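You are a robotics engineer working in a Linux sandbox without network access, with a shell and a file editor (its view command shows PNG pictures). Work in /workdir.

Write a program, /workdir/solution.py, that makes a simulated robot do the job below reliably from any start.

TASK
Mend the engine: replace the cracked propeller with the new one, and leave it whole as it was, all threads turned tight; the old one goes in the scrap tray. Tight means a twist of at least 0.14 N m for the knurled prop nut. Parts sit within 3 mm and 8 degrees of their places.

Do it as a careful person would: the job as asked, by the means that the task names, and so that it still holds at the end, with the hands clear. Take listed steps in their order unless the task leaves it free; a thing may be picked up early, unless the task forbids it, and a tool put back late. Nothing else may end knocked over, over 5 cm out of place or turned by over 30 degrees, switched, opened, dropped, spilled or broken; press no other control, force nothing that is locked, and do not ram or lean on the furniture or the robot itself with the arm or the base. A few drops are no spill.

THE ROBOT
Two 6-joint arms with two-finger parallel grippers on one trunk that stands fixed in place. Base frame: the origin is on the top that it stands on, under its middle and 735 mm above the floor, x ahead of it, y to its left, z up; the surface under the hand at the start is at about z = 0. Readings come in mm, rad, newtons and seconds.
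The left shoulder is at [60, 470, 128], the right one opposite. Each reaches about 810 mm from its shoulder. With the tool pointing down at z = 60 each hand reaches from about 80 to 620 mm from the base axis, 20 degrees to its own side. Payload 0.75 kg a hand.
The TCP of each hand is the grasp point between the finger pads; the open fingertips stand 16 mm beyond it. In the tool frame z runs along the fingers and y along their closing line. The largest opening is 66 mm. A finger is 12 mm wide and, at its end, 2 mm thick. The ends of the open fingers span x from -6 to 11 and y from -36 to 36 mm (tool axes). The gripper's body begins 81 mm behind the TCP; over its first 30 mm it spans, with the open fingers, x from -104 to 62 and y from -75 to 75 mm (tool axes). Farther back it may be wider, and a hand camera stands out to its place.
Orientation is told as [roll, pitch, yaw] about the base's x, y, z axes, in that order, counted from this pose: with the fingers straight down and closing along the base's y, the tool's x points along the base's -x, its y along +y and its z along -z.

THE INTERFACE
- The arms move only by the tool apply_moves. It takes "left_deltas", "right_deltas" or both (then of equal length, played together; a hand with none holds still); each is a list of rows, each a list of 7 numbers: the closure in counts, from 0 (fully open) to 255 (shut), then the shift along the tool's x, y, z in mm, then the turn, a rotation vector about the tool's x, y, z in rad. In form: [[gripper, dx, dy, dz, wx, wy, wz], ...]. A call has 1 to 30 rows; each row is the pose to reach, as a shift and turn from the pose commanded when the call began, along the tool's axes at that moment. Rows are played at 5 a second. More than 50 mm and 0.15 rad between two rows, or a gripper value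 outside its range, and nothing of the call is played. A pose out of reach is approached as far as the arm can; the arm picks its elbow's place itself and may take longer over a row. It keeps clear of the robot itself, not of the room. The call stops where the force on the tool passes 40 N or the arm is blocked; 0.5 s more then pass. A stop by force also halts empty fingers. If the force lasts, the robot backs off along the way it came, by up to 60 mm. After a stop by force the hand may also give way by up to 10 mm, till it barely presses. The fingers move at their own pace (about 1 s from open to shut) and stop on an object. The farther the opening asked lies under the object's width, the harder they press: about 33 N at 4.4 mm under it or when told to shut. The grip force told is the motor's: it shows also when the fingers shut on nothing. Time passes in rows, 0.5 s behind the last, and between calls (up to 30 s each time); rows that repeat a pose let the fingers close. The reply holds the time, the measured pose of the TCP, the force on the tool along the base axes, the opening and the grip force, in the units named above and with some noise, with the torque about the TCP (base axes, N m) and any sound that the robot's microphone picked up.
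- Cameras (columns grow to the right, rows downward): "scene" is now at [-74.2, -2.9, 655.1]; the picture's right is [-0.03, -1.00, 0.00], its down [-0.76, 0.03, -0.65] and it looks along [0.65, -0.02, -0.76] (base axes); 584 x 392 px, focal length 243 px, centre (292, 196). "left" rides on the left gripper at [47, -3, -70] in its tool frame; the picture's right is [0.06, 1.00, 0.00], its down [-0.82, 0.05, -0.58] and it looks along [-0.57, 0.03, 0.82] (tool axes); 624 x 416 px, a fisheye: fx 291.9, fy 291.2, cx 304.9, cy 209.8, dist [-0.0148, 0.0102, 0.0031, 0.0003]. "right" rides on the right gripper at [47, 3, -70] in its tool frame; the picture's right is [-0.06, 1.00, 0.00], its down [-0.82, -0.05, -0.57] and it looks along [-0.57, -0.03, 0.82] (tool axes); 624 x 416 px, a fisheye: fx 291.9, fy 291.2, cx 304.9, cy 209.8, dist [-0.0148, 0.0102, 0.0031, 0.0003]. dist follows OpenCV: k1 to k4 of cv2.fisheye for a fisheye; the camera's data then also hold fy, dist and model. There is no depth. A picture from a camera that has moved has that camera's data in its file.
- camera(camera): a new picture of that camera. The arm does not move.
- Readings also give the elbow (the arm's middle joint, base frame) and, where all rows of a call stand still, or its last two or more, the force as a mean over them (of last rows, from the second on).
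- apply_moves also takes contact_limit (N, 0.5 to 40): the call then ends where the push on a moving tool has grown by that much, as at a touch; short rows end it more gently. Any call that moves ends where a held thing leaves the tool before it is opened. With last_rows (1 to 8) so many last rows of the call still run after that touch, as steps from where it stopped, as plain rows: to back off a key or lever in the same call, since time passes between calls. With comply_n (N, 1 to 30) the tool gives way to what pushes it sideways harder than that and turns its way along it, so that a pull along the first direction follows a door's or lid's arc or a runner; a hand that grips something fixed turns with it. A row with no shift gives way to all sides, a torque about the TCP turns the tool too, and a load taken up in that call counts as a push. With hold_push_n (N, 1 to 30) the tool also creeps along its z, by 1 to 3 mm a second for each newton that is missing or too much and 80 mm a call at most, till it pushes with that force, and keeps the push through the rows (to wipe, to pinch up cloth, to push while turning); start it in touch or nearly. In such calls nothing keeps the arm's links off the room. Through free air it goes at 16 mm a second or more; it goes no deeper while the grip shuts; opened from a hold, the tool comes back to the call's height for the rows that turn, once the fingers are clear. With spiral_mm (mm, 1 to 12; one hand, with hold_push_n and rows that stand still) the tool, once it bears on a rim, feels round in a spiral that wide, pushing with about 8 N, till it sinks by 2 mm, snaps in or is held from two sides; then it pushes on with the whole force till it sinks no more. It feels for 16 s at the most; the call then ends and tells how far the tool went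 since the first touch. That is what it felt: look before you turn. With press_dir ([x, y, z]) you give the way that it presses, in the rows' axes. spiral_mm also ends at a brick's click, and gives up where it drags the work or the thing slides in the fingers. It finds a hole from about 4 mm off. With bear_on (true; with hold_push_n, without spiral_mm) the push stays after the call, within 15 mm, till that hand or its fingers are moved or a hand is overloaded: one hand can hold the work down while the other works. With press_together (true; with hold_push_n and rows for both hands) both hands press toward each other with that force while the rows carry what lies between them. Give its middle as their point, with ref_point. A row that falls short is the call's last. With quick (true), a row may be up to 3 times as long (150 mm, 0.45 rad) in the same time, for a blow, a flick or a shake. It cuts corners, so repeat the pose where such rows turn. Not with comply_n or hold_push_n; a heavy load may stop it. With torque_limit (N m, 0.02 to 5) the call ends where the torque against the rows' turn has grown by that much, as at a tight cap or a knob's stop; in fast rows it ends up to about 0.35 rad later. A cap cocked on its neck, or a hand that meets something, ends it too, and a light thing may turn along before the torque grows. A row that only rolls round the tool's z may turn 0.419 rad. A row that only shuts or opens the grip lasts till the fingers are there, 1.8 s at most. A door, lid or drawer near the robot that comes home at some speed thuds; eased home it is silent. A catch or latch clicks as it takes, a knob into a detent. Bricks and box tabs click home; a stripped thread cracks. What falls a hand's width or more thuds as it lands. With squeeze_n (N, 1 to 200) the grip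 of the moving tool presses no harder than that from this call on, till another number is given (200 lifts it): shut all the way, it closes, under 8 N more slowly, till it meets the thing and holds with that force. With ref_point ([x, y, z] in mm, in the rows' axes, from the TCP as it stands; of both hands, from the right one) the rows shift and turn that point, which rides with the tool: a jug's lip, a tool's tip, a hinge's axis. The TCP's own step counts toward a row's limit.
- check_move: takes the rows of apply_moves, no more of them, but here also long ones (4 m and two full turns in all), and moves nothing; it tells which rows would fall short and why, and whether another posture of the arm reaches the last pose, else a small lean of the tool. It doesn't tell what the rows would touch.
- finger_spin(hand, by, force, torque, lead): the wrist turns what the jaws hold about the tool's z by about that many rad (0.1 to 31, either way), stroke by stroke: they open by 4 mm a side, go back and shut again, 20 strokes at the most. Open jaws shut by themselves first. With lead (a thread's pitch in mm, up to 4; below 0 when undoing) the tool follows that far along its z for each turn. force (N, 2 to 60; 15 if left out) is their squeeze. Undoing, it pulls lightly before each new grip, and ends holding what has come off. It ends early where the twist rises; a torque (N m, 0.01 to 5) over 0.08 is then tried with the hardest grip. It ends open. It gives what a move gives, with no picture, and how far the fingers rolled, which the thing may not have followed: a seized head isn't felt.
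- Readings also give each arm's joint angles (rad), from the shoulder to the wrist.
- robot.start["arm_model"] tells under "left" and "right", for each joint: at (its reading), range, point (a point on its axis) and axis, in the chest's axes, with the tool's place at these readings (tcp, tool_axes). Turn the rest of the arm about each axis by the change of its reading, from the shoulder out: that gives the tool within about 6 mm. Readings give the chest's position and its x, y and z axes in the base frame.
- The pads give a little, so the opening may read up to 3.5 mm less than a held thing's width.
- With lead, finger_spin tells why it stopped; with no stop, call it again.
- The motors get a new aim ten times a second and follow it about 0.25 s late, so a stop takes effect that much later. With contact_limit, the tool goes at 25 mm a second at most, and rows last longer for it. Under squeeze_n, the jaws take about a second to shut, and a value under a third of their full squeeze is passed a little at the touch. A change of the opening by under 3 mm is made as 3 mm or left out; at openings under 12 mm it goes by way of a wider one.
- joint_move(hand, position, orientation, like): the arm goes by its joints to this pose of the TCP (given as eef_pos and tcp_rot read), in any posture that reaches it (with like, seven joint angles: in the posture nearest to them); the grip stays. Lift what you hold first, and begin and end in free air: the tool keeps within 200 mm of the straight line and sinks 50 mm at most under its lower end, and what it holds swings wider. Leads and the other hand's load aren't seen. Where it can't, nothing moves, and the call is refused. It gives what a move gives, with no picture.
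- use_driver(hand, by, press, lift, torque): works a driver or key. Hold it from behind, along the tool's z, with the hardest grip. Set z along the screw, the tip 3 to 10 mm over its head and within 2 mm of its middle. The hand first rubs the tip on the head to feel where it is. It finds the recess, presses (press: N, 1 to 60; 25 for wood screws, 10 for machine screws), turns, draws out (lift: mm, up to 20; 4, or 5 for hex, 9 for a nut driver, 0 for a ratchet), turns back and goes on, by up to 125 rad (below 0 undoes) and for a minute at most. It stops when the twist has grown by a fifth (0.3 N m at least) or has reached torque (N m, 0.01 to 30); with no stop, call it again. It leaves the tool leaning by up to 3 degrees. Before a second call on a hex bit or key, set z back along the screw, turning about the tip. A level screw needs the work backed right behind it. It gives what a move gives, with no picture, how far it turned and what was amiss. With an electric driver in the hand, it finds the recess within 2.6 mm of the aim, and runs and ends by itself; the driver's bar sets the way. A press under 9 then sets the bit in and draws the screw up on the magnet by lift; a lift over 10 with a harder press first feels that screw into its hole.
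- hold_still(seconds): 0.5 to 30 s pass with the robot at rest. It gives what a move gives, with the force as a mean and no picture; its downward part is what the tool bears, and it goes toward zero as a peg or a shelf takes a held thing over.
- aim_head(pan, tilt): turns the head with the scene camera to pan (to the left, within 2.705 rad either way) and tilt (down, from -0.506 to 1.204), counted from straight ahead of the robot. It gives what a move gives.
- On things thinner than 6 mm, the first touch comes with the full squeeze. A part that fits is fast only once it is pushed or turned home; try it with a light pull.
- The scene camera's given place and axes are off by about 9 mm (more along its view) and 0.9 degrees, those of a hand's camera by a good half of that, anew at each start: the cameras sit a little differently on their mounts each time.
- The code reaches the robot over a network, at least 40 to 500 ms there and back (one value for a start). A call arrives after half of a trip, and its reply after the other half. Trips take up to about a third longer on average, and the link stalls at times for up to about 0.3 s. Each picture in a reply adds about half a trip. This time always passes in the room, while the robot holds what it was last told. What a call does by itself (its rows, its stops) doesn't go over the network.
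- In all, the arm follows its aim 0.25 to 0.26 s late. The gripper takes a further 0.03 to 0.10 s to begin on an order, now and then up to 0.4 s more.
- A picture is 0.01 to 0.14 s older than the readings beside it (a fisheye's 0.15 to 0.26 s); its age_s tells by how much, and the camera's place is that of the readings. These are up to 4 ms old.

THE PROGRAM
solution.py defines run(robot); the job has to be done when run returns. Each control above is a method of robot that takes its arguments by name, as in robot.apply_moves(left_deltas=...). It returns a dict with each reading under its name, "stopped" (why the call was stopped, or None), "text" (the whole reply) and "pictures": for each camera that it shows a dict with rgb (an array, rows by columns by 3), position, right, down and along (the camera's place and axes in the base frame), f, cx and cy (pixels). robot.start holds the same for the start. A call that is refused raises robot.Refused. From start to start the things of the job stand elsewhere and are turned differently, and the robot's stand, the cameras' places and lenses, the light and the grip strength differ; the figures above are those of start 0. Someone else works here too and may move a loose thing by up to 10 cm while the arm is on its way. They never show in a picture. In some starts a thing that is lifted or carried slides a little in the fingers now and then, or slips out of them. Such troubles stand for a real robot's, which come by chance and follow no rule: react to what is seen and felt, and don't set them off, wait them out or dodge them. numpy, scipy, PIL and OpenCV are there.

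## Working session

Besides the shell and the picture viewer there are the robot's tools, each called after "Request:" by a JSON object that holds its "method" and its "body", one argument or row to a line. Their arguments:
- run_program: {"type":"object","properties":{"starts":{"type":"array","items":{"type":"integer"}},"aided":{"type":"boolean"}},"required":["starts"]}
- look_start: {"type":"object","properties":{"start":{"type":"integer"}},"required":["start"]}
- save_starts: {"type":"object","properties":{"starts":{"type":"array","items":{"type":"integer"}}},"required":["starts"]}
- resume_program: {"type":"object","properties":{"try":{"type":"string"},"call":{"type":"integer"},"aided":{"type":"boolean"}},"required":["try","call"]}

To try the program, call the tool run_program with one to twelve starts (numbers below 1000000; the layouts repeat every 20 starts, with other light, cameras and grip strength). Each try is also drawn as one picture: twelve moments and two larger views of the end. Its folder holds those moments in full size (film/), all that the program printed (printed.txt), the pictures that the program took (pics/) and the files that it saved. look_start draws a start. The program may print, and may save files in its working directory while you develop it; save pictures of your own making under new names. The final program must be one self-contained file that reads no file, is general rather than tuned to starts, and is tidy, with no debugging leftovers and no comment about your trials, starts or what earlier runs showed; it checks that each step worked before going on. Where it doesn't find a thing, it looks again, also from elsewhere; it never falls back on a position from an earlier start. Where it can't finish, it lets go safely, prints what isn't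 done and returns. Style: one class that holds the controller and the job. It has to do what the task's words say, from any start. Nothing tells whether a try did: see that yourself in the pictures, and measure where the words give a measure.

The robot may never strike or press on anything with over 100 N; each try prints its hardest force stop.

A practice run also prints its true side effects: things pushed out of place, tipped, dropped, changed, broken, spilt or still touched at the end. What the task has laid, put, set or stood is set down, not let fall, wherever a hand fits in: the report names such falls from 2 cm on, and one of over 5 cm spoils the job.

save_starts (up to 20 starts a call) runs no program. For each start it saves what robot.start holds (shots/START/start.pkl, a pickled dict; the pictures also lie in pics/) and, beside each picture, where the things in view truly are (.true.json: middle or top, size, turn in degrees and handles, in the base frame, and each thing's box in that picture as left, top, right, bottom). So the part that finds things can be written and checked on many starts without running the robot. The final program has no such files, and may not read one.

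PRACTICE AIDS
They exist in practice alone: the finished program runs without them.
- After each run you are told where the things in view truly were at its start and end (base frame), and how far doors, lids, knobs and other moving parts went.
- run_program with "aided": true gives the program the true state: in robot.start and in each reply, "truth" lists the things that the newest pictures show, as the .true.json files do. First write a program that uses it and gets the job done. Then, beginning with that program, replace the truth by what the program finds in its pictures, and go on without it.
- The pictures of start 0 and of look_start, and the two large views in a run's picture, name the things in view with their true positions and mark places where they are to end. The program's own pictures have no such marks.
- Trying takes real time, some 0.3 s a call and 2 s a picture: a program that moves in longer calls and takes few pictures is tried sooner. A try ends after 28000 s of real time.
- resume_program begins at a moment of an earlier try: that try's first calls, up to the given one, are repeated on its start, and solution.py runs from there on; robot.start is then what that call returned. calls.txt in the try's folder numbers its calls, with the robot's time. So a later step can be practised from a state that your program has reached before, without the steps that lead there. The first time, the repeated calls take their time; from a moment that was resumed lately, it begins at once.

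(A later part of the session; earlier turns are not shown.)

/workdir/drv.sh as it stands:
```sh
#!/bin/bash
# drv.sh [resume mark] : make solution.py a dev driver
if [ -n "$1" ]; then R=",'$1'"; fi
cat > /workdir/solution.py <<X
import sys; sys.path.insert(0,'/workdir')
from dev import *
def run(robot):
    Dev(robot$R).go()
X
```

```bash
cd /workdir; sed -n 930,1378p core.py
```

```text
        for _ in range(100):
            place = self.point_of(hand, point)
            if place[2] < goal[2] + 1:
                return True
            room = place[2] - touch
            astray = room > 0 and np.linalg.norm((goal - place)[:2]) > min(4, 0.9 + 0.15 * room)
            stride = 0.5 if astray else np.clip(0.25 * room, 2, 7)
            self.steer(hand, point, goal, axes, -stride)
            sunk = place[2] - self.point_of(hand, point)[2]
            if sunk > max(0.6 * stride, 1) and self.push(hand) < 14:
                free.append(abs(self.now[hand.name + "_force"][2]))
                hand.drag, ahead = max(np.median(free[-5:]), 2.5) if len(free) > 2 else hand.drag, 0.0
                continue
            ahead += stride
            if self.push(hand) > (14 if room - sunk > 1.5 else 3 if ahead > 3 else 7):
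                return False
        raise Setback("the %s hand does not get down" % hand.name)

    def lift(self, hand, point, z):
        """Raise a point of the tool straight up to the height z in corrected steps."""
        goal, axes = self.point_of(hand, point), self.true_pose(hand)[1]
        for _ in range(40):
            if self.point_of(hand, point)[2] > z:
                return
            self.steer(hand, point, goal, axes, 5.0)
        raise Setback("the %s hand does not get up" % hand.name)

    def ease_off(self, hand):
        """Take back the part of the command that only presses."""
        for _ in range(25):
            if self.push(hand) < 1.5:
                return
            self.nudge(hand, UP * np.clip(0.4 * self.push(hand), 2, 5))

    # ------------------------------------------------------------ taking and putting

    def grips(self, hand, part):
        """The ways to grip a part, the best first: the tool's axes, and the part's foot in the tool frame."""
        def grip(axes):
            side, height = part.grasp
            height = height if part.mounted or part.oblong else max(height, 5.5)
            return axes, np.array([side, 0, 11.0]) - axes.T @ (UP * height)

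        def cost(way):
            tool = part.pose[0] - way[0] @ way[1], way[0]
            awkward = np.linalg.norm(turn_vector(way[0] @ upright(np.pi / 2).T)) + 25 * (1 + way[0][2, 2])
            return awkward + self.crowding(tool, part) if self.reaches(hand, tool) else np.inf

        if part.mounted:
            return [grip(self.working_axes(hand, yaw_of(part.pose)))]
        turns = np.arange(0, 2 * np.pi, np.pi / 4 if part.ring else np.pi)
        ways = [grip(leaning(yaw_of(part.pose) + yaw, lean)) for yaw, lean in product(turns, (0, LEAN, -LEAN))]
        ranked = sorted((cost(way), k) for k, way in enumerate(ways))
        return [ways[k] for price, k in ranked if price < min(np.inf, ranked[0][0] + 5)]

    def hover_over(self, hand, part):
        """Bring the open hand over a part, following it if it has been moved; gives the grip."""
        for _ in range(5):
            expected, ways = part.pose, self.grips(hand, part)
            if not ways:
                raise Failed("the %s is out of reach" % part.name)
            axes, foot = ways[part.misses % len(ways)]
            hover = expected[0] - axes @ foot + UP * (part.height + 35)
            self.travel(hand, np.r_[hover[:2], min(hover[2], TRANSIT_Z)], axes)
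            self.find(hand, part)
            if not moved(expected, part.pose) and np.linalg.norm((self.point_of(hand, foot) - expected[0])[:2]) < 25:
                return turn(UP * yaw_between(expected, part.pose)) @ axes, foot
        raise Setback("cannot get over the %s" % part.name)

    def check_still_there(self, hand, part):
        """With the fingers round a loose part, see that it lies as expected."""
        expected, view = part.pose, self.look(hand)
        if self.see(part, view) and part is self.cone and not moved(expected, part.pose):
            part.pose = slots_turned(view, part.pose, 90, unseen=90)
        if moved(expected, part.pose):
            raise Setback("the %s has been moved" % part.name)

    def take(self, hand, part):
        """Find a part, grip it and lift it clear."""
        if part.mounted:
            part.pose = self.on_shaft(part.pose[0][2] if part.pose else part.seat)
        if not part.pose:
            self.set_grip(hand, WIDEST)
            self.find(hand, part)
        self.set_grip(hand, part.wide)
        axes, foot = self.hover_over(hand, part)
        self.lower(hand, foot, part.pose[0], axes)
        if self.point_of(hand, foot)[2] > part.pose[0][2] + 4:
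            part.misses += 1
            raise Setback("the fingers do not get round the %s" % part.name)
        self.ease_off(hand)
        if not part.mounted:
            self.check_still_there(hand, part)
        if not -6.5 < self.set_grip(hand, 0) - part.width < 1.5:
            raise Setback("the fingers missed the %s" % part.name)
        if part.ring:
            part.pose = part.pose[0], turn(UP * np.arctan2(axes[1, 1], axes[0, 1]))
        hand.holding, hand.hold = part, compose(inverse(self.true_pose(hand)), part.pose)
        if part.mounted:
            self.draw_off(hand, part)
        else:
            self.lift(hand, hand.hold[0], part.pose[0][2] + 14)

    def draw_off(self, hand, part):
        """Lift the gripped part off the shaft; if the engine comes along, put it back and let go."""
        start, axes = self.held_pose(hand)[0], self.true_pose(hand)[1]
        part.mounted = False
        self.lift(hand, hand.hold[0], start[2] + 5)
        if self.now[hand.name + "_force"][2] < -hand.drag - 13:
            self.lower(hand, hand.hold[0], start, axes)
            self.release(hand)
            part.mounted = True
            raise Setback("the %s does not come off" % part.name)
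        self.lift(hand, hand.hold[0], SHAFT_TOP + 6)

    def carry(self, hand, pose, height):
        """Bring the held part over a pose, look how it sits in the fingers, and give the view."""
        place, axes = compose(pose, inverse(hand.hold))
        self.travel(hand, np.r_[place[:2], min(place[2] + height, TRANSIT_Z)], axes)
        view = self.look(hand)
        self.see_held(hand, view)
        return view

    def lower_held(self, hand, pose, **options):
        return self.lower(hand, hand.hold[0], pose[0], pose[1] @ hand.hold[1].T, **options)

    def held_pose(self, hand):
        return compose(self.true_pose(hand), hand.hold)

    def level_at(self, hand, place, yaw):
        """The level pose of the held part at a place, with this yaw or its opposite, whichever suits the arm."""
        def ease(axes):
            tool = axes @ hand.hold[1].T
            return -tool[1, 0] - 3 * hand.side * tool[1, 2]

        return np.array(place, float), max((turn(UP * (yaw + half)) for half in (0, np.pi)), key=ease)

    def release(self, hand, gap=10.0):
        """Open the fingers round the held part and draw them up clear of it."""
        part = hand.holding
        self.ease_off(hand)
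        part.pose, hand.holding = self.held_pose(hand), None
        self.set_grip(hand, min(WIDEST, part.width + gap))
        self.lift(hand, UP * TIP, part.pose[0][2] + part.height + 6)

    def set_down(self, hand, pose):
        """Lower the held part until it rests at a pose."""
        self.lower_held(hand, (pose[0] - UP * 3, pose[1]), touch=pose[0][2] + 4)
        if self.held_pose(hand)[0][2] > pose[0][2] + 8:
            hand.overview = None
            raise Setback("something is in the way of the %s" % hand.holding.name)

    def park(self, hand, part):
        """Put the held part down on the mat."""
        spot = self.free_spot(hand, part)
        self.carry(hand, self.level_at(hand, spot, 0), 40)
        self.set_down(hand, self.level_at(hand, spot, 0))
        self.release(hand)
        part.pose = np.r_[part.pose[0][:2], MAT_Z], turn(UP * yaw_of(part.pose))
        self.find(hand, part)

    def scrap(self, hand, part):
        for _ in range(3):
            expected = self.tray.pose[0]
            self.carry(hand, self.level_at(hand, np.r_[expected[:2], TRAY_FLOOR], yaw_of(self.tray.pose)), 110)
            self.find(hand, self.tray)
            if np.linalg.norm(self.tray.pose[0] - expected) < 10:
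                break
        self.set_down(hand, self.level_at(hand, np.r_[self.tray.pose[0][:2], TRAY_FLOOR], yaw_of(self.tray.pose)))
        self.release(hand, 7)
        self.lift(hand, UP * TIP, 70)
        self.find(hand, part)
        if not lies_within(part.pose, self.tray.pose, 35, 60):
            raise Setback("the %s is not in the tray" % part.name)

    def over_shaft(self, hand, z):
        return self.level_at(hand, np.r_[self.stand.pose[0][:2], z], yaw_of(self.stand.pose))

    def approach_shaft(self, hand):
        """Bring the held part high over the shaft and see that the engine is there; gives the view."""
        for _ in range(3):
            expected = self.stand.pose
            place, axes = compose(self.over_shaft(hand, SHAFT_TOP), inverse(hand.hold))
            self.travel(hand, np.r_[place[:2], TRANSIT_Z], axes)
            view = self.look(hand)
            if not self.see(self.stand, view):
                self.find(hand, self.stand)
            elif not moved(expected, self.stand.pose):
                return view
        raise Setback("cannot get over the shaft")

    def aim_at_shaft(self, hand):
        """Look how the held part sits and, if it does not hide it, where the shaft is."""
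        view, expected = self.look(hand), self.stand.pose
        self.see_held(hand, view)
        if self.see(self.stand, view) and moved(expected, self.stand.pose):
            raise Setback("the engine has moved")

    def feel_for_shaft(self, hand):
        """Slide the held part, lightly pressed on the shaft's end, round and round until it sinks over it."""
        for radius, count in ((0, 4), (0.9, 6), (1.7, 10)):
            for angle in np.arange(count) * 2 * np.pi / count:
                place, axes = self.over_shaft(hand, SHAFT_TOP)
                self.steer(hand, hand.hold[0], place + turn(UP * angle) @ [radius, 0, 0], axes @ hand.hold[1].T,
                           np.clip(0.3 * (self.push(hand) - 3), -1, 1.5), 0.7)
                if self.held_pose(hand)[0][2] < SHAFT_TOP - 2:
                    return
            self.aim_at_shaft(hand)

    def slip_on(self, hand, part):
        """Put the held part over the shaft and down on its seat."""
        self.see_held(hand, self.approach_shaft(hand))
        self.lower_held(hand, self.over_shaft(hand, SHAFT_TOP + 9))
        self.aim_at_shaft(hand)
        for _ in range(5):
            self.lower_held(hand, self.over_shaft(hand, part.seat - 3), touch=SHAFT_TOP + 1)
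            self.aim_at_shaft(hand)
            z = self.held_pose(hand)[0][2]
            if z < part.seat + 2.5:
                break
            if z > SHAFT_TOP - 2:
                self.feel_for_shaft(hand)
        else:
            self.lift(hand, hand.hold[0], SHAFT_TOP + 8)
            self.park(hand, part)
            raise Setback("the %s does not go over the shaft" % part.name)
        self.leave_on_shaft(hand, part)

    def leave_on_shaft(self, hand, part):
        self.release(hand, 11)
        part.mounted, part.pose = True, self.on_shaft(part.seat)
        self.lift(hand, UP * TIP, SHAFT_TOP + 5)
        self.check_seat(hand, part, part.seat)

    def check_seat(self, hand, part, seat):
        self.find(hand, part)
        if abs(part.pose[0][2] - seat) > 2.5 or abs(yaw_between(self.stand.pose, part.pose)) > 0.09:
            raise Setback("the %s does not sit right" % part.name)

    def snap_on(self, hand, part):
        """Put the held cone over the propeller and press it until it snaps onto the backplate."""
        self.approach_shaft(hand)
        self.snapped = False
        self.lower_held(hand, self.over_shaft(hand, SHAFT_TOP))
        for z in (SHAFT_TOP - 14, part.seat - 3):
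            self.see_held(hand, self.look(hand))
            self.lower_held(hand, self.over_shaft(hand, z), touch=part.seat + 18)
        self.see_held(hand, self.look(hand))
        if self.held_pose(hand)[0][2] > part.seat + 6:
            self.lift(hand, hand.hold[0], SHAFT_TOP + 6)
            self.park(hand, part)
            raise Setback("the cone does not go down over the blades")
        for _ in range(20):
            if self.snapped:
                return self.leave_on_shaft(hand, part)
            place, axes = self.over_shaft(hand, part.seat)
            self.steer(hand, hand.hold[0], place, axes @ hand.hold[1].T, -3.0 if self.push(hand) < 28 else -1.5, 0.3)
        raise Setback("the cone does not snap on")

    def bring(self, hand, part, put):
        """Take a part, unless it is in the hand already, and put it somewhere."""
        if hand.holding is not part:
            self.take(hand, part)
        put(hand, part)

    def draw_back(self, hand):
        """Let go of what is not carried, and go straight up."""
        self.ease_off(hand)
        if hand.grip == 255 and not hand.holding:
            self.set_grip(hand, min(WIDEST, self.opening(hand) + 12))
        if self.true_pose(hand)[0][2] < TRANSIT_Z - 20:
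            self.lift(hand, np.zeros(3), min(self.true_pose(hand)[0][2] + 30, TRANSIT_Z - 20))
            here, axes = self.true_pose(hand)
            self.move(hand, np.r_[here[:2], TRANSIT_Z], axes)

    # ------------------------------------------------------------ the nut

    def twist(self, hand):
        return self.now[hand.name + "_ft_torque"][2]

    def grip_nut(self, hand, yaw):
        """Roll the open hand to this yaw, centre it on the nut and shut it."""
        for _ in range(4):
            axes = self.true_pose(hand)[1]
            now = (np.arctan2(-axes[1, 0], -axes[0, 0]) + np.pi * 0.65) % (2 * np.pi) - np.pi * 0.65
            if abs(now - yaw) > 0.1:
                self.roll(hand, now - yaw)
            if not self.see(self.nut, self.look(hand)):
                self.look_at_nut(hand)
                continue
            if np.linalg.norm((self.true_pose(hand)[0] - self.stand.pose[0])[:2]) > 5:
                self.look_at_nut(hand)
                continue
            goal = self.on_shaft(self.nut.pose[0][2] + 20.5)[0]
            for _ in range(20):
                miss = goal - self.true_pose(hand)[0]
                if np.hypot(*miss[:2]) < 0.7 and abs(miss[2]) < 2.6:
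                    break
                self.steer(hand, np.zeros(3), goal, upright(yaw), np.clip(0.4 * miss[2], -4, 4) * (abs(miss[2]) > 1.5))
            if -3.5 < self.set_grip(hand, 0) - self.nut.width < 1.5:
                return
            self.set_grip(hand, self.nut.wide)
            self.lift(hand, UP * TIP, self.nut.pose[0][2] + 8)
        raise Setback("cannot grip the nut")

    def look_at_nut(self, hand):
        """Bring the open hand over the nut and measure it from there."""
        self.set_grip(hand, self.nut.wide)
        for _ in range(4):
            self.travel(hand, self.on_shaft(TRANSIT_Z - 10)[0], self.working_axes(hand))
            self.find(hand, self.nut)
            if np.linalg.norm((self.true_pose(hand)[0] - self.stand.pose[0])[:2]) < 15:
                self.lower(hand, np.zeros(3), self.on_shaft(self.nut.pose[0][2] + 24)[0], self.working_axes(hand))
                return
        raise Setback("cannot get over the nut")

    def take_nut_off(self):
        """Unscrew the nut until it has stayed at the thread's end for some strokes, and put it aside."""
        hand, nut = self.right, self.nut
        if nut.mounted:
            nut.pose = nut.pose or self.on_shaft(NUT_HOME)
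            self.look_at_nut(hand)
            strokes = at_end = 0
            while at_end < 3 and strokes < 16:
                self.grip_nut(hand, np.pi / 2 - STROKE / 2)
                self.roll(hand, -STROKE)
                self.set_grip(hand, nut.wide)
                strokes, at_end = strokes + 1, at_end + (nut.pose[0][2] > nut.seat - 1)
            self.roll(hand, STROKE / 2)
        self.bring(hand, nut, self.park)

    def tighten(self):
        hand, running = self.right, []
        self.set_grip(hand, self.nut.wide)
        for _ in range(20):
            self.grip_nut(hand, np.pi / 2 + STROKE / 2)
            nearly = self.nut.pose[0][2] < NUT_HOME + 2
            stopped = self.roll(hand, STROKE, 0.15 if nearly else 0.3, torque_limit=0.1)
            if not stopped:
                running.append(self.twist(hand))
            tight = (stopped or nearly) and self.draw_up(hand, np.median(running) if running else 0.05)
            self.set_grip(hand, self.nut.wide)
            if tight:
                self.lift(hand, UP * TIP, SHAFT_TOP + 5)
                self.travel(hand, self.on_shaft(TRANSIT_Z - 10)[0], self.working_axes(hand))
                self.check_seat(hand, self.nut, NUT_HOME)
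                return
        raise Failed("the nut does not get tight")

    def draw_up(self, hand, friction):
        """Turn the gripped nut on in small steps while its twist grows; true once it is tight."""
        twists = []
        while len(twists) < 16:
            self.roll(hand, 0.05)
            twists.append(self.twist(hand) - friction)
            if len(twists) > 1 and np.mean(twists[-2:]) > TIGHT:
                return True
            if len(twists) > 2 and np.mean(twists[-3:]) < 0.04:
                break
        return False

    # ------------------------------------------------------------ the job

    def rest(self, hand):
        """Take a hand to its own end of the board, clear of the other."""
        self.travel(hand, np.array([-50, 280 * hand.side, TRANSIT_Z + 40]), upright(np.pi / 2))

    def survey(self):
        """Find the board, calibrate both hands on it and find the things of the job."""
        pictures = self.robot.start["pictures"]
        found = self.find_board(view_of(pictures["scene"]))
        for pan, tilt in ((0, 0.85), (0, 1.1), (0.4, 0.9), (-0.4, 0.9), (0, 0.6)):
            if not found:
                self.now = self.robot.aim_head(pan=pan, tilt=tilt)
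                found = self.find_board(self.picture("scene"))
        if not found:
            raise Failed("the board is not to be seen")
        for hand in (self.left, self.right):
            view = view_of(pictures[hand.name])
            for place, axes in self.lookouts(hand, self.tray):
                if self.calibrate_mount(hand, view) and self.locate(hand, view).sure:
                    break
                self.travel(hand, place, axes)
                view = self.picture(hand.name)
            else:
                raise Failed("the %s camera cannot be calibrated" % hand.name)
        self.rest(self.left)
        self.take_overview(self.right)
        for thing in (self.stand, self.new):
            self.find(self.right, thing)

    def replace_propeller(self):
        self.rest(self.right)
        self.travel(self.left, np.array([60, 200, TRANSIT_Z + 20]), self.working_axes(self.left))
        self.find(self.left, self.tray)
        self.bring(self.left, self.old, self.scrap)
        self.rest(self.left)

    def steps(self):
        right = self.right
        return [("find the things", self.survey),
                ("take the spinner cone off", lambda: self.bring(right, self.cone, self.park)),
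                ("take the nut off", self.take_nut_off),
                ("take the washer off", lambda: self.bring(right, self.washer, self.park)),
                ("put the cracked propeller in the scrap tray", self.replace_propeller),
                ("put the new propeller on", lambda: self.bring(right, self.new, self.slip_on)),
                ("put the washer on", lambda: self.bring(right, self.washer, self.slip_on)),
                ("put the nut on", lambda: self.bring(right, self.nut, self.slip_on)),
                ("tighten the nut", self.tighten),
                ("put the spinner cone on", lambda: self.bring(right, self.cone, self.snap_on)),
                ("take the hands away", lambda: self.rest(right))]

    def attempt(self, step):
        """Do a step, and again after each setback."""
        for count in range(8):
            try:
                if count:
                    for hand in self.hands.values():
                        self.draw_back(hand)
                return step()
            except Setback as trouble:
                print("Trying again:", trouble)
        raise Failed("too many setbacks")

    def let_go(self):
        """Set down what is still held, and take the hands up."""
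        for hand in self.hands.values():
            try:
                self.draw_back(hand)
                if hand.holding:
                    self.park(hand, hand.holding)
                    self.draw_back(hand)
            except (Failed, Setback, self.robot.Refused) as trouble:
                print("The %s hand is not clear: %s." % (hand.name, trouble))

    def run(self):
        steps = self.steps()
        try:
            while steps:
                self.attempt(steps[0][1])
                steps.pop(0)
            print("The engine is mended.")
        except (Failed, self.robot.Refused) as trouble:
            print("Stopped: %s. Not done: %s." % (trouble, "; ".join(title for title, _ in steps)))
            self.let_go()


def run(robot):
    EngineJob(robot).run()
```

```bash
cd /workdir; cp core.py core_v4.py; ./drv.sh; cat solution.py; cat pl.sh; cat summ.py
```

```text
import sys; sys.path.insert(0,'/workdir')
from dev import *
def run(robot):
    Dev(robot).go()
#!/bin/bash
# pl.sh RUN [step regex] [all]: compact dev log
d=$(ls -d /workdir/runs/$(printf %03d ${1%%:*})_start${1#*:})
awk -v s="^== s(${2:-[0-9]+}) " '/^== /{on=($0~s)||($0~/^== end/)} on' $d/dev.txt | if [ -n "$3" ]; then cat; else grep -v '^      #'; fi | sed 's/  */ /g; s/\[ /[/g; s/ \]/]/g' | cut -c1-150
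import sys,glob,re
for d in sorted(glob.glob('/workdir/runs/%03d_*'%int(sys.argv[1])),key=lambda d:int(d.split('start')[1])):
    try: L=open(d+'/dev.txt').read().split('\n')
    except: print(d,'no log'); continue
    out=[]; st=''; last=''
    for l in L:
        m=re.search(r'(?:stand|see engine True) \[\s*(\S+)\s+(\S+)\s+\S+\s*\] y(\S+)',l)
        if m: st=tuple(map(float,m.groups()))
        if l.startswith('=='):
            if st and (not last or max(abs(a-b) for a,b in zip(st,last))>1.5): out.append('(%.0f,%.0f,%.0f°)'%st); last=st
            out.append(l.split()[1] if 'end' not in l else l[3:])
        elif 'FEEL' in l: out.append('FEEL')
        elif 'SETBACK' in l: out.append('<'+l.strip()[8:60]+'>')
        elif '!!' in l and not re.search('pop|snap|torque against',l): out.append(re.sub(' +',' ',l)[3:70])
        elif re.search(r'see .* False',l): out.append('miss:'+l.split()[1]+l.split()[2][:4])
    print(d.split('start')[1]+':',' '.join(out)[:int(sys.argv[2]) if len(sys.argv)>2 else 600])
```

Request:
{"method": "run_program", "body": {
  "starts": [17,18,19,20,21,22,23,24,26,27,30,36],
  "aided": true
}}

```text
start 17: the program ran to its end; ended at 1248 s after 834 calls; force stops 0; side effects: none; picture: runs/024_start17/film.png
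truly, at the start (base frame, mm): engine stand middle [328.0, -70.0, 77.0], turned -90.0 degrees; new propeller middle [440.0, -290.0, 26.0], turned -90.0 degrees; spinner cone middle [330.0, -70.0, 140.0], turned -90.0 degrees; cracked propeller middle [330.0, -70.0, 115.0], turned -90.0 degrees; scrap tray top [460.0, 135.0, 16.0], turned -90.0 degrees; teal project board middle [370.0, -70.0, 14.0], turned -90.0 degrees; scrap tray middle [460.0, 135.0, 23.0], turned -90.0 degrees; engine leaflet middle [634.0, -71.0, 133.0], turned -90.0 degrees
truly, at the end (base frame, mm): engine stand middle [326.0, -72.0, 77.0], turned -90.0 degrees; new propeller middle [329.0, -72.0, 115.0], turned -90.0 degrees; spinner cone middle [328.0, -72.0, 140.0], turned -91.0 degrees; cracked propeller middle [459.0, 133.0, 22.0], turned -91.0 degrees; scrap tray top [459.0, 136.0, 16.0], turned -90.0 degrees; scrap tray middle [459.0, 136.0, 23.0], turned -90.0 degrees; teal project board middle [370.0, -70.0, 14.0], turned -90.0 degrees; engine leaflet middle [634.0, -71.0, 133.0], turned -90.0 degrees
Trying again: cannot get over the shaft
Trying again: cannot get over the shaft
The engine is mended.

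start 18: the program ran to its end; ended at 983 s after 741 calls; force stops 0; side effects: none; picture: runs/024_start18/film.png
truly, at the start (base frame, mm): engine stand middle [328.0, -20.0, 77.0], turned -90.0 degrees; new propeller middle [440.0, -240.0, 26.0], turned -90.0 degrees; spinner cone middle [330.0, -20.0, 140.0], turned -90.0 degrees; cracked propeller middle [330.0, -20.0, 115.0], turned -90.0 degrees; scrap tray top [460.0, 185.0, 16.0], turned -90.0 degrees; teal project board middle [370.0, -20.0, 14.0], turned -90.0 degrees; scrap tray middle [460.0, 185.0, 23.0], turned -90.0 degrees; engine leaflet middle [643.0, -20.0, 133.0], turned -90.0 degrees
truly, at the end (base frame, mm): engine stand middle [325.0, -27.0, 77.0], turned -91.0 degrees; new propeller middle [327.0, -27.0, 115.0], turned -91.0 degrees; spinner cone middle [327.0, -27.0, 140.0], turned -90.0 degrees; cracked propeller middle [461.0, 190.0, 22.0], turned -90.0 degrees; scrap tray top [461.0, 186.0, 16.0], turned -91.0 degrees; scrap tray middle [461.0, 186.0, 23.0], turned -91.0 degrees; teal project board middle [370.0, -20.0, 14.0], turned -90.0 degrees; engine leaflet middle [643.0, -20.0, 133.0], turned -90.0 degrees
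The engine is mended.

start 19: the program ran to its end; ended at 986 s after 777 calls; force stops 0; side effects: none; picture: runs/024_start19/film.png
truly, at the start (base frame, mm): engine stand middle [328.0, -20.0, 77.0], turned -90.0 degrees; new propeller middle [440.0, -240.0, 26.0], turned -90.0 degrees; spinner cone middle [330.0, -20.0, 140.0], turned -90.0 degrees; cracked propeller middle [330.0, -20.0, 115.0], turned -90.0 degrees; scrap tray top [460.0, 185.0, 16.0], turned -90.0 degrees; teal project board middle [370.0, -20.0, 14.0], turned -90.0 degrees; scrap tray middle [460.0, 185.0, 23.0], turned -90.0 degrees; engine leaflet middle [643.0, -20.0, 133.0], turned -90.0 degrees
truly, at the end (base frame, mm): engine stand middle [324.0, -29.0, 77.0], turned -93.0 degrees; new propeller middle [326.0, -29.0, 115.0], turned -92.0 degrees; spinner cone middle [326.0, -29.0, 140.0], turned -92.0 degrees; cracked propeller middle [458.0, 182.0, 22.0], turned -89.0 degrees; scrap tray top [454.0, 187.0, 16.0], turned -90.0 degrees; scrap tray middle [454.0, 187.0, 23.0], turned -90.0 degrees; teal project board middle [370.0, -20.0, 14.0], turned -90.0 degrees; engine leaflet middle [643.0, -20.0, 133.0], turned -90.0 degrees
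The engine is mended.

start 20: the program ran to its end; ended at 947 s after 744 calls; force stops 0; side effects: none; picture: runs/024_start20/film.png
truly, at the start (base frame, mm): engine stand middle [327.0, -10.0, 77.0], turned -89.0 degrees; new propeller middle [442.0, -229.0, 26.0], turned -89.0 degrees; spinner cone middle [329.0, -10.0, 140.0], turned -89.0 degrees; cracked propeller middle [329.0, -10.0, 115.0], turned -89.0 degrees; scrap tray top [457.0, 196.0, 16.0], turned -89.0 degrees; scrap tray middle [457.0, 196.0, 23.0], turned -89.0 degrees; teal project board middle [369.0, -10.0, 14.0], turned -89.0 degrees; engine leaflet middle [646.0, -109.0, 133.0], turned -90.0 degrees
truly, at the end (base frame, mm): engine stand middle [325.0, -15.0, 77.0], turned -89.0 degrees; new propeller middle [327.0, -15.0, 115.0], turned -89.0 degrees; spinner cone middle [327.0, -15.0, 140.0], turned -89.0 degrees; cracked propeller middle [455.0, 194.0, 22.0], turned -88.0 degrees; scrap tray top [452.0, 197.0, 16.0], turned -89.0 degrees; scrap tray middle [452.0, 197.0, 23.0], turned -89.0 degrees; teal project board middle [369.0, -10.0, 14.0], turned -89.0 degrees; engine leaflet middle [646.0, -109.0, 133.0], turned -90.0 degrees
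The engine is mended.

start 21: the program ran to its end; ended at 1050 s after 837 calls; force stops 0; side effects: none; picture: runs/024_start21/film.png
truly, at the start (base frame, mm): engine stand middle [328.0, -20.0, 77.0], turned -90.0 degrees; new propeller middle [440.0, -240.0, 26.0], turned -90.0 degrees; spinner cone middle [330.0, -20.0, 140.0], turned -90.0 degrees; cracked propeller middle [330.0, -20.0, 115.0], turned -90.0 degrees; scrap tray top [460.0, 185.0, 16.0], turned -90.0 degrees; teal project board middle [370.0, -20.0, 14.0], turned -90.0 degrees; scrap tray middle [460.0, 185.0, 23.0], turned -90.0 degrees; engine leaflet middle [641.0, -49.0, 133.0], turned -89.0 degrees
truly, at the end (base frame, mm): engine stand middle [325.0, -22.0, 77.0], turned -90.0 degrees; new propeller middle [327.0, -22.0, 115.0], turned -90.0 degrees; spinner cone middle [327.0, -22.0, 140.0], turned -89.0 degrees; cracked propeller middle [457.0, 183.0, 22.0], turned -90.0 degrees; scrap tray top [458.0, 185.0, 16.0], turned -89.0 degrees; scrap tray middle [458.0, 185.0, 23.0], turned -89.0 degrees; teal project board middle [370.0, -20.0, 14.0], turned -90.0 degrees; engine leaflet middle [641.0, -49.0, 133.0], turned -89.0 degrees
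Trying again: cannot get over the shaft
The engine is mended.

start 22: the program ran to its end; ended at 956 s after 759 calls; force stops 0; side effects: none; picture: runs/024_start22/film.png
truly, at the start (base frame, mm): engine stand middle [328.0, -70.0, 77.0], turned -90.0 degrees; new propeller middle [440.0, -290.0, 26.0], turned -90.0 degrees; spinner cone middle [330.0, -70.0, 140.0], turned -90.0 degrees; cracked propeller middle [330.0, -70.0, 115.0], turned -90.0 degrees; scrap tray top [460.0, 135.0, 16.0], turned -90.0 degrees; teal project board middle [370.0, -70.0, 14.0], turned -90.0 degrees; scrap tray middle [460.0, 135.0, 23.0], turned -90.0 degrees; engine leaflet middle [644.0, -190.0, 133.0], turned -89.0 degrees
truly, at the end (base frame, mm): engine stand middle [323.0, -79.0, 77.0], turned -92.0 degrees; new propeller middle [325.0, -79.0, 115.0], turned -92.0 degrees; spinner cone middle [325.0, -79.0, 140.0], turned -92.0 degrees; cracked propeller middle [457.0, 141.0, 22.0], turned -89.0 degrees; scrap tray top [454.0, 137.0, 16.0], turned -90.0 degrees; scrap tray middle [454.0, 137.0, 23.0], turned -90.0 degrees; teal project board middle [370.0, -70.0, 14.0], turned -90.0 degrees; engine leaflet middle [644.0, -190.0, 133.0], turned -89.0 degrees
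The engine is mended.

start 23: the program ran to its end; ended at 708 s after 414 calls; force stops 0; side effects: en cracked is still touched; picture: runs/024_start23/film.png
truly, at the start (base frame, mm): engine stand middle [332.0, -56.0, 77.0], turned -89.0 degrees; new propeller middle [448.0, -274.0, 26.0], turned -89.0 degrees; spinner cone middle [334.0, -56.0, 140.0], turned -89.0 degrees; cracked propeller middle [334.0, -56.0, 115.0], turned -89.0 degrees; scrap tray top [460.0, 151.0, 16.0], turned -89.0 degrees; teal project board middle [374.0, -55.0, 14.0], turned -89.0 degrees; scrap tray middle [460.0, 151.0, 23.0], turned -89.0 degrees; engine leaflet middle [643.0, -70.0, 133.0], turned -90.0 degrees
truly, at the end (base frame, mm): engine stand middle [329.0, -60.0, 77.0], turned -89.0 degrees; new propeller middle [448.0, -274.0, 26.0], turned -89.0 degrees; prop washer middle [379.0, -355.0, 15.0], turned -89.0 degrees; knurled prop nut middle [380.0, -295.0, 19.0], turned -135.0 degrees; spinner cone middle [300.0, -337.0, 46.0], turned -89.0 degrees; cracked propeller middle [346.0, -27.0, 206.0], turned -67.0 degrees; scrap tray top [460.0, 151.0, 16.0], turned -89.0 degrees; teal project board middle [374.0, -55.0, 14.0], turned -89.0 degrees; scrap tray middle [460.0, 151.0, 23.0], turned -89.0 degrees; engine leaflet middle [643.0, -70.0, 133.0], turned -90.0 degrees
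Trying again: cannot make out the cracked propeller in the fingers
Trying again: cannot make out the cracked propeller in the fingers
Trying again: cannot make out the cracked propeller in the fingers
Trying again: cannot make out the cracked propeller in the fingers
Trying again: cannot make out the cracked propeller in the fingers
Trying again: cannot make out the cracked propeller in the fingers
Trying again: cannot make out the cracked propeller in the fingers
Trying again: cannot make out the cracked propeller in the fingers
Stopped: too many setbacks. Not done: put the cracked propeller in the scrap tray; put the new propeller on; put the washer on; put the nut on; tighten the nut; put the spinner cone on; take the hands away.
The left hand is not clear: there is no free place for the cracked propeller.

start 24: the program ran to its end; ended at 947 s after 749 calls; force stops 0; side effects: none; picture: runs/024_start24/film.png
truly, at the start (base frame, mm): engine stand middle [328.0, -20.0, 77.0], turned -90.0 degrees; new propeller middle [440.0, -240.0, 26.0], turned -90.0 degrees; spinner cone middle [330.0, -20.0, 140.0], turned -90.0 degrees; cracked propeller middle [330.0, -20.0, 115.0], turned -90.0 degrees; scrap tray top [460.0, 185.0, 16.0], turned -90.0 degrees; teal project board middle [370.0, -20.0, 14.0], turned -90.0 degrees; scrap tray middle [460.0, 185.0, 23.0], turned -90.0 degrees; engine leaflet middle [643.0, -20.0, 133.0], turned -90.0 degrees
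truly, at the end (base frame, mm): engine stand middle [324.0, -26.0, 77.0], turned -91.0 degrees; new propeller middle [326.0, -27.0, 115.0], turned -90.0 degrees; spinner cone middle [326.0, -26.0, 140.0], turned -91.0 degrees; cracked propeller middle [460.0, 190.0, 22.0], turned -90.0 degrees; scrap tray top [461.0, 185.0, 16.0], turned -91.0 degrees; scrap tray middle [461.0, 185.0, 23.0], turned -91.0 degrees; teal project board middle [370.0, -20.0, 14.0], turned -90.0 degrees; engine leaflet middle [643.0, -20.0, 133.0], turned -90.0 degrees
The engine is mended.

start 26: the program ran to its end; ended at 972 s after 774 calls; force stops 0; side effects: none; picture: runs/024_start26/film.png
truly, at the start (base frame, mm): engine stand middle [328.0, -20.0, 77.0], turned -90.0 degrees; new propeller middle [440.0, -240.0, 26.0], turned -90.0 degrees; spinner cone middle [330.0, -20.0, 140.0], turned -90.0 degrees; cracked propeller middle [330.0, -20.0, 115.0], turned -90.0 degrees; scrap tray top [460.0, 185.0, 16.0], turned -90.0 degrees; scrap tray middle [460.0, 185.0, 23.0], turned -90.0 degrees; teal project board middle [370.0, -20.0, 14.0], turned -90.0 degrees; engine leaflet middle [643.0, -20.0, 133.0], turned -90.0 degrees
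truly, at the end (base frame, mm): engine stand middle [324.0, -30.0, 77.0], turned -93.0 degrees; new propeller middle [327.0, -31.0, 115.0], turned -93.0 degrees; spinner cone middle [326.0, -30.0, 140.0], turned -93.0 degrees; cracked propeller middle [459.0, 191.0, 22.0], turned -89.0 degrees; scrap tray top [457.0, 186.0, 16.0], turned -90.0 degrees; scrap tray middle [457.0, 186.0, 23.0], turned -90.0 degrees; teal project board middle [370.0, -20.0, 14.0], turned -90.0 degrees; engine leaflet middle [643.0, -20.0, 133.0], turned -90.0 degrees
The engine is mended.

start 27: the program ran to its end; ended at 987 s after 760 calls; force stops 0; side effects: none; picture: runs/024_start27/film.png
truly, at the start (base frame, mm): engine stand middle [328.0, -19.0, 77.0], turned -91.0 degrees; new propeller middle [437.0, -241.0, 26.0], turned -91.0 degrees; spinner cone middle [330.0, -19.0, 140.0], turned -91.0 degrees; cracked propeller middle [330.0, -19.0, 115.0], turned -91.0 degrees; scrap tray top [464.0, 184.0, 16.0], turned -91.0 degrees; scrap tray middle [464.0, 184.0, 23.0], turned -91.0 degrees; teal project board middle [370.0, -20.0, 14.0], turned -91.0 degrees; engine leaflet middle [643.0, -20.0, 133.0], turned -90.0 degrees
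truly, at the end (base frame, mm): engine stand middle [327.0, -20.0, 77.0], turned -90.0 degrees; new propeller middle [329.0, -20.0, 115.0], turned -90.0 degrees; spinner cone middle [329.0, -20.0, 140.0], turned -90.0 degrees; cracked propeller middle [463.0, 182.0, 22.0], turned -90.0 degrees; scrap tray top [462.0, 185.0, 16.0], turned -91.0 degrees; scrap tray middle [462.0, 185.0, 23.0], turned -91.0 degrees; teal project board middle [370.0, -20.0, 14.0], turned -91.0 degrees; engine leaflet middle [643.0, -20.0, 133.0], turned -90.0 degrees
The engine is mended.

start 30: the program ran to its end; ended at 986 s after 743 calls; force stops 0; side effects: none; picture: runs/024_start30/film.png
truly, at the start (base frame, mm): engine stand middle [328.0, -20.0, 77.0], turned -90.0 degrees; new propeller middle [440.0, -240.0, 26.0], turned -90.0 degrees; spinner cone middle [330.0, -20.0, 140.0], turned -90.0 degrees; cracked propeller middle [330.0, -20.0, 115.0], turned -90.0 degrees; scrap tray top [460.0, 185.0, 16.0], turned -90.0 degrees; teal project board middle [370.0, -20.0, 14.0], turned -90.0 degrees; scrap tray middle [460.0, 185.0, 23.0], turned -90.0 degrees; engine leaflet middle [638.0, -37.0, 133.0], turned -91.0 degrees
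truly, at the end (base frame, mm): engine stand middle [323.0, -25.0, 77.0], turned -89.0 degrees; new propeller middle [325.0, -24.0, 115.0], turned -89.0 degrees; spinner cone middle [325.0, -25.0, 140.0], turned -89.0 degrees; cracked propeller middle [457.0, 191.0, 22.0], turned -89.0 degrees; scrap tray top [454.0, 187.0, 16.0], turned -89.0 degrees; scrap tray middle [454.0, 187.0, 23.0], turned -89.0 degrees; teal project board middle [370.0, -20.0, 14.0], turned -90.0 degrees; engine leaflet middle [638.0, -37.0, 133.0], turned -91.0 degrees
The engine is mended.

start 36: the program ran to its end; ended at 1121 s after 784 calls; force stops 0; side effects: none; picture: runs/024_start36/film.png
truly, at the start (base frame, mm): engine stand middle [328.0, -20.0, 77.0], turned -90.0 degrees; new propeller middle [440.0, -240.0, 26.0], turned -90.0 degrees; spinner cone middle [330.0, -20.0, 140.0], turned -90.0 degrees; cracked propeller middle [330.0, -20.0, 115.0], turned -90.0 degrees; scrap tray top [460.0, 185.0, 16.0], turned -90.0 degrees; scrap tray middle [460.0, 185.0, 23.0], turned -90.0 degrees; teal project board middle [370.0, -20.0, 14.0], turned -90.0 degrees; engine leaflet middle [640.0, -28.0, 133.0], turned -92.0 degrees
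truly, at the end (base frame, mm): engine stand middle [325.0, -26.0, 77.0], turned -92.0 degrees; new propeller middle [327.0, -26.0, 115.0], turned -91.0 degrees; spinner cone middle [327.0, -26.0, 140.0], turned -92.0 degrees; cracked propeller middle [459.0, 182.0, 22.0], turned -90.0 degrees; scrap tray top [457.0, 186.0, 16.0], turned -90.0 degrees; scrap tray middle [457.0, 186.0, 23.0], turned -90.0 degrees; teal project board middle [370.0, -20.0, 14.0], turned -90.0 degrees; engine leaflet middle [640.0, -28.0, 133.0], turned -92.0 degrees
The engine is mended.
```

```bash
cd /workdir; python summ.py 24 500; ./pl.sh 24:23 4 | grep -v TRUE | head -60
```

```text
17: s0 (-40,-3,0°) s1 (-40,-0,0°) s2 s3 s4 s5 s6 s7 s8  #660 stopped in row 19 (right hand): the torque grew by the amount (-42,-2,-0°) s9 miss:engineFals miss:engineFals miss:engineFals miss:engineFals miss:engineFals miss:engineFals miss:engineFals miss:engineFals miss:engineFals miss:engineFals miss:engineFals miss:engineFals miss:engineFals miss:engineFals miss:engineFals miss:engineFals miss:engineFals miss:engineFals <cannot get over the shaft> miss:engineFals miss:engineFals miss:engineFals m
18: s0 (-40,-3,-0°) s1 (-40,-0,0°) s2 (-42,-3,0°) s3 s4 miss:scraptray miss:scraptray s5 s6 s7 s8  #627 stopped in row 19 (right hand): the torque grew by the amount (-42,-7,-1°) s9 s10 end #741 t983 real 1675
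19: s0 (-40,-3,0°) s1 (-40,-0,-0°) s2 s3 s4 s5 s6 s7 s8  #664 stopped in row 24 (right hand): the torque grew by the amount (-44,-9,-2°) s9 s10 end #777 t986 real 1711
20: s0 (-40,-2,0°) s1 (-40,-0,0°) s2 (-42,-3,1°) s3 s4 s5 s6 s7 s8  #626 stopped in row 19 (right hand): the torque grew by the amount (-42,-5,0°) s9 s10 end #744 t947 real 1722
21: s0 (-40,-2,-0°) s1 (-40,-0,0°) s2 (-43,-2,0°) s3 s4 s5 s6 s7 s8  #667 stopped in row 17 (right hand): the torque grew by the amount s9 miss:engineFals miss:engineFals miss:engineFals miss:engineFals miss:engineFals miss:engineFals miss:engineFals miss:engineFals miss:engineFals miss:engineFals miss:engineFals miss:engineFals miss:engineFals miss:engineFals miss:engineFals miss:engineFals miss:engineFals miss:engineFals <cannot get over the shaft> miss:engineFals miss:engineFals miss:engineFals m
22: s0 (-40,-2,0°) s1 (-40,-1,1°) s2 (-42,-3,1°) s3 s4 s5 s6 s7 s8  #651 stopped in row 19 (right hand): the torque grew by the amount (-45,-9,-2°) s9 s10 end #759 t956 real 1673
23: s0 (-40,-2,-0°) s1 (-40,-0,1°) s2 (-43,-4,0°) s3 s4 <cannot make out the cracked propeller in the fingers> <cannot make out the cracked propeller in the fingers> <cannot make out the cracked propeller in the fingers> <cannot make out the cracked propeller in the fingers> <cannot make out the cracked propeller in the fingers> <cannot make out the cracked propeller in the fingers> <cannot make out the cracked propeller in the fingers> <cannot make out the cracked propeller in the fingers> end #414
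24: s0 (-40,-2,-0°) s1 (-40,-1,0°) s2 (-42,-4,1°) s3 s4 miss:scraptray miss:scraptray s5 s6 (-43,-2,1°) s7 FEEL s8  #634 stopped in row 19 (right hand): the torque grew by the amount (-44,-6,-1°) s9 s10 end #749 t947 real 1746
26: s0 (-40,-3,-0°) s1 (-40,-1,0°) s2 s3 s4 miss:scraptray miss:scraptray s5 s6 s7 FEEL s8  #667 stopped in row 10 (right hand): the torque grew by the amount (-43,-10,-3°) s9 s10 end #774 t972 real 1656
27: s0 (-40,-2,0°) s1 (-40,-0,-0°) s2 s3 s4 (-41,-2,1°) s5 s6 s7 s8  #649 stopped in row 17 (right hand): the torque grew by the amount s9 s10 end #760 t987 real 1678
30: s0 (-40,-3,-0°) s1 (-40,-1,0°) s2 (-43,-3,1°) s3 s4 s5 s6 s7 s8  #642 stopped in row 19 (right hand): the torque grew by the amount (-44,-5,1°) s9 s10 end #743 t986 real 1640
36: s0 (-40,-2,1°) s1 (-40,-0,-0°) s2 s3 s4 miss:scraptray miss:scraptray miss:scraptray miss:scraptray miss:crackedprop miss:crackedprop miss:crackedprop miss:crackedprop miss:crackedprop miss:scraptray (-89,1,0°) s5 (-41,0,0°) s6 s7 s8  #677 stopped in row 19 (right hand): the torque grew by the amount (-43,-6,-2°) s9 s10 end #784 t1120 real 1835
== s4 #278 t468 put the cracked propeller in the scrap tray
 view26 #282 l sup57 sur [-2.5 -2.5 -0.8] tool [54.5 199.8 218.7]
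 see scrap tray True [-28.7 -72.5 12.] y1.0 
 view27 #286 l sup62 sur [1.7 -0.6 -0.3] tool [-42.2 1.8 176.5]
 see cracked propeller True [-42.9 -4.4 107.7] y0.2 | stand [-42.4 -4.6 12.] y0.1
 lower False [-42.5 -5.5 109.3] goal [-42.9 -4.4 107.7] drag 3.0
 view28 #321 l sup43 sur [0.2 0.1 -0.3] tool [-28.6 -54.7 128.7]
 SETBACK cannot make out the cracked propeller in the fingers
 view29 #329 l sup39 sur [-0.8 0.4 0.2] tool [59.9 211.6 212.2]
 see scrap tray True [-31.5 -72. 12.] y0.2 
 view30 #332 l sup43 sur [0.5 -0.4 -0.1] tool [-33.5 -55.2 130.4]
 SETBACK cannot make out the cracked propeller in the fingers
 view31 #340 l sup38 sur [-0.1 0.1 0.] tool [59.7 210. 211.3]
 see scrap tray True [-31.9 -72. 12.] y0.7 
 view32 #343 l sup42 sur [-0.1 0. -0.1] tool [-34.9 -55.2 130.4]
 SETBACK cannot make out the cracked propeller in the fingers
 view33 #352 l sup39 sur [-0. 0. 0.2] tool [60.2 210.5 211.8]
 see scrap tray True [-33. -72. 12.] y0.6 
 view34 #355 l sup41 sur [-0. -0.1 0.1] tool [-36.8 -55. 130.9]
 SETBACK cannot make out the cracked propeller in the fingers
 view35 #364 l sup40 sur [-0. 0.1 -0.1] tool [60.1 210.2 210.8]
 see scrap tray True [-31.5 -72. 12.] y0.5 
 view36 #367 l sup44 sur [0.3 -0.3 -0.] tool [-35.2 -56.4 133.6]
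 SETBACK cannot make out the cracked propeller in the fingers
 view37 #376 l sup41 sur [-0.2 0. -0.2] tool [59.5 209.7 212.1]
 see scrap tray True [-31.2 -72. 12.] y0.4 
 view38 #379 l sup43 sur [-0.3 -0.2 0.2] tool [-33.5 -54.8 133.6]
 SETBACK cannot make out the cracked propeller in the fingers
 view39 #388 l sup41 sur [-0.1 0.4 -0.2] tool [59.3 209.6 211.5]
 see scrap tray True [-33.3 -72. 12.] y0.4 
 view40 #391 l sup45 sur [0.2 -0.2 0.] tool [-36.2 -56.1 133.]
 SETBACK cannot make out the cracked propeller in the fingers
 view41 #401 l sup40 sur [0.2 0.1 0.3] tool [60.1 209.9 212.1]
 see scrap tray True [-31.6 -71.9 12.] y0.6 
 view42 #404 l sup42 sur [0.1 0.2 -0.3] tool [-35.8 -56. 135.7]
 SETBACK cannot make out the cracked propeller in the fingers
 view43 #414 l sup44 sur [0. 1. -0.5] tool [-27.9 30.6 217.2]
== end #414 t707 real 1256
```

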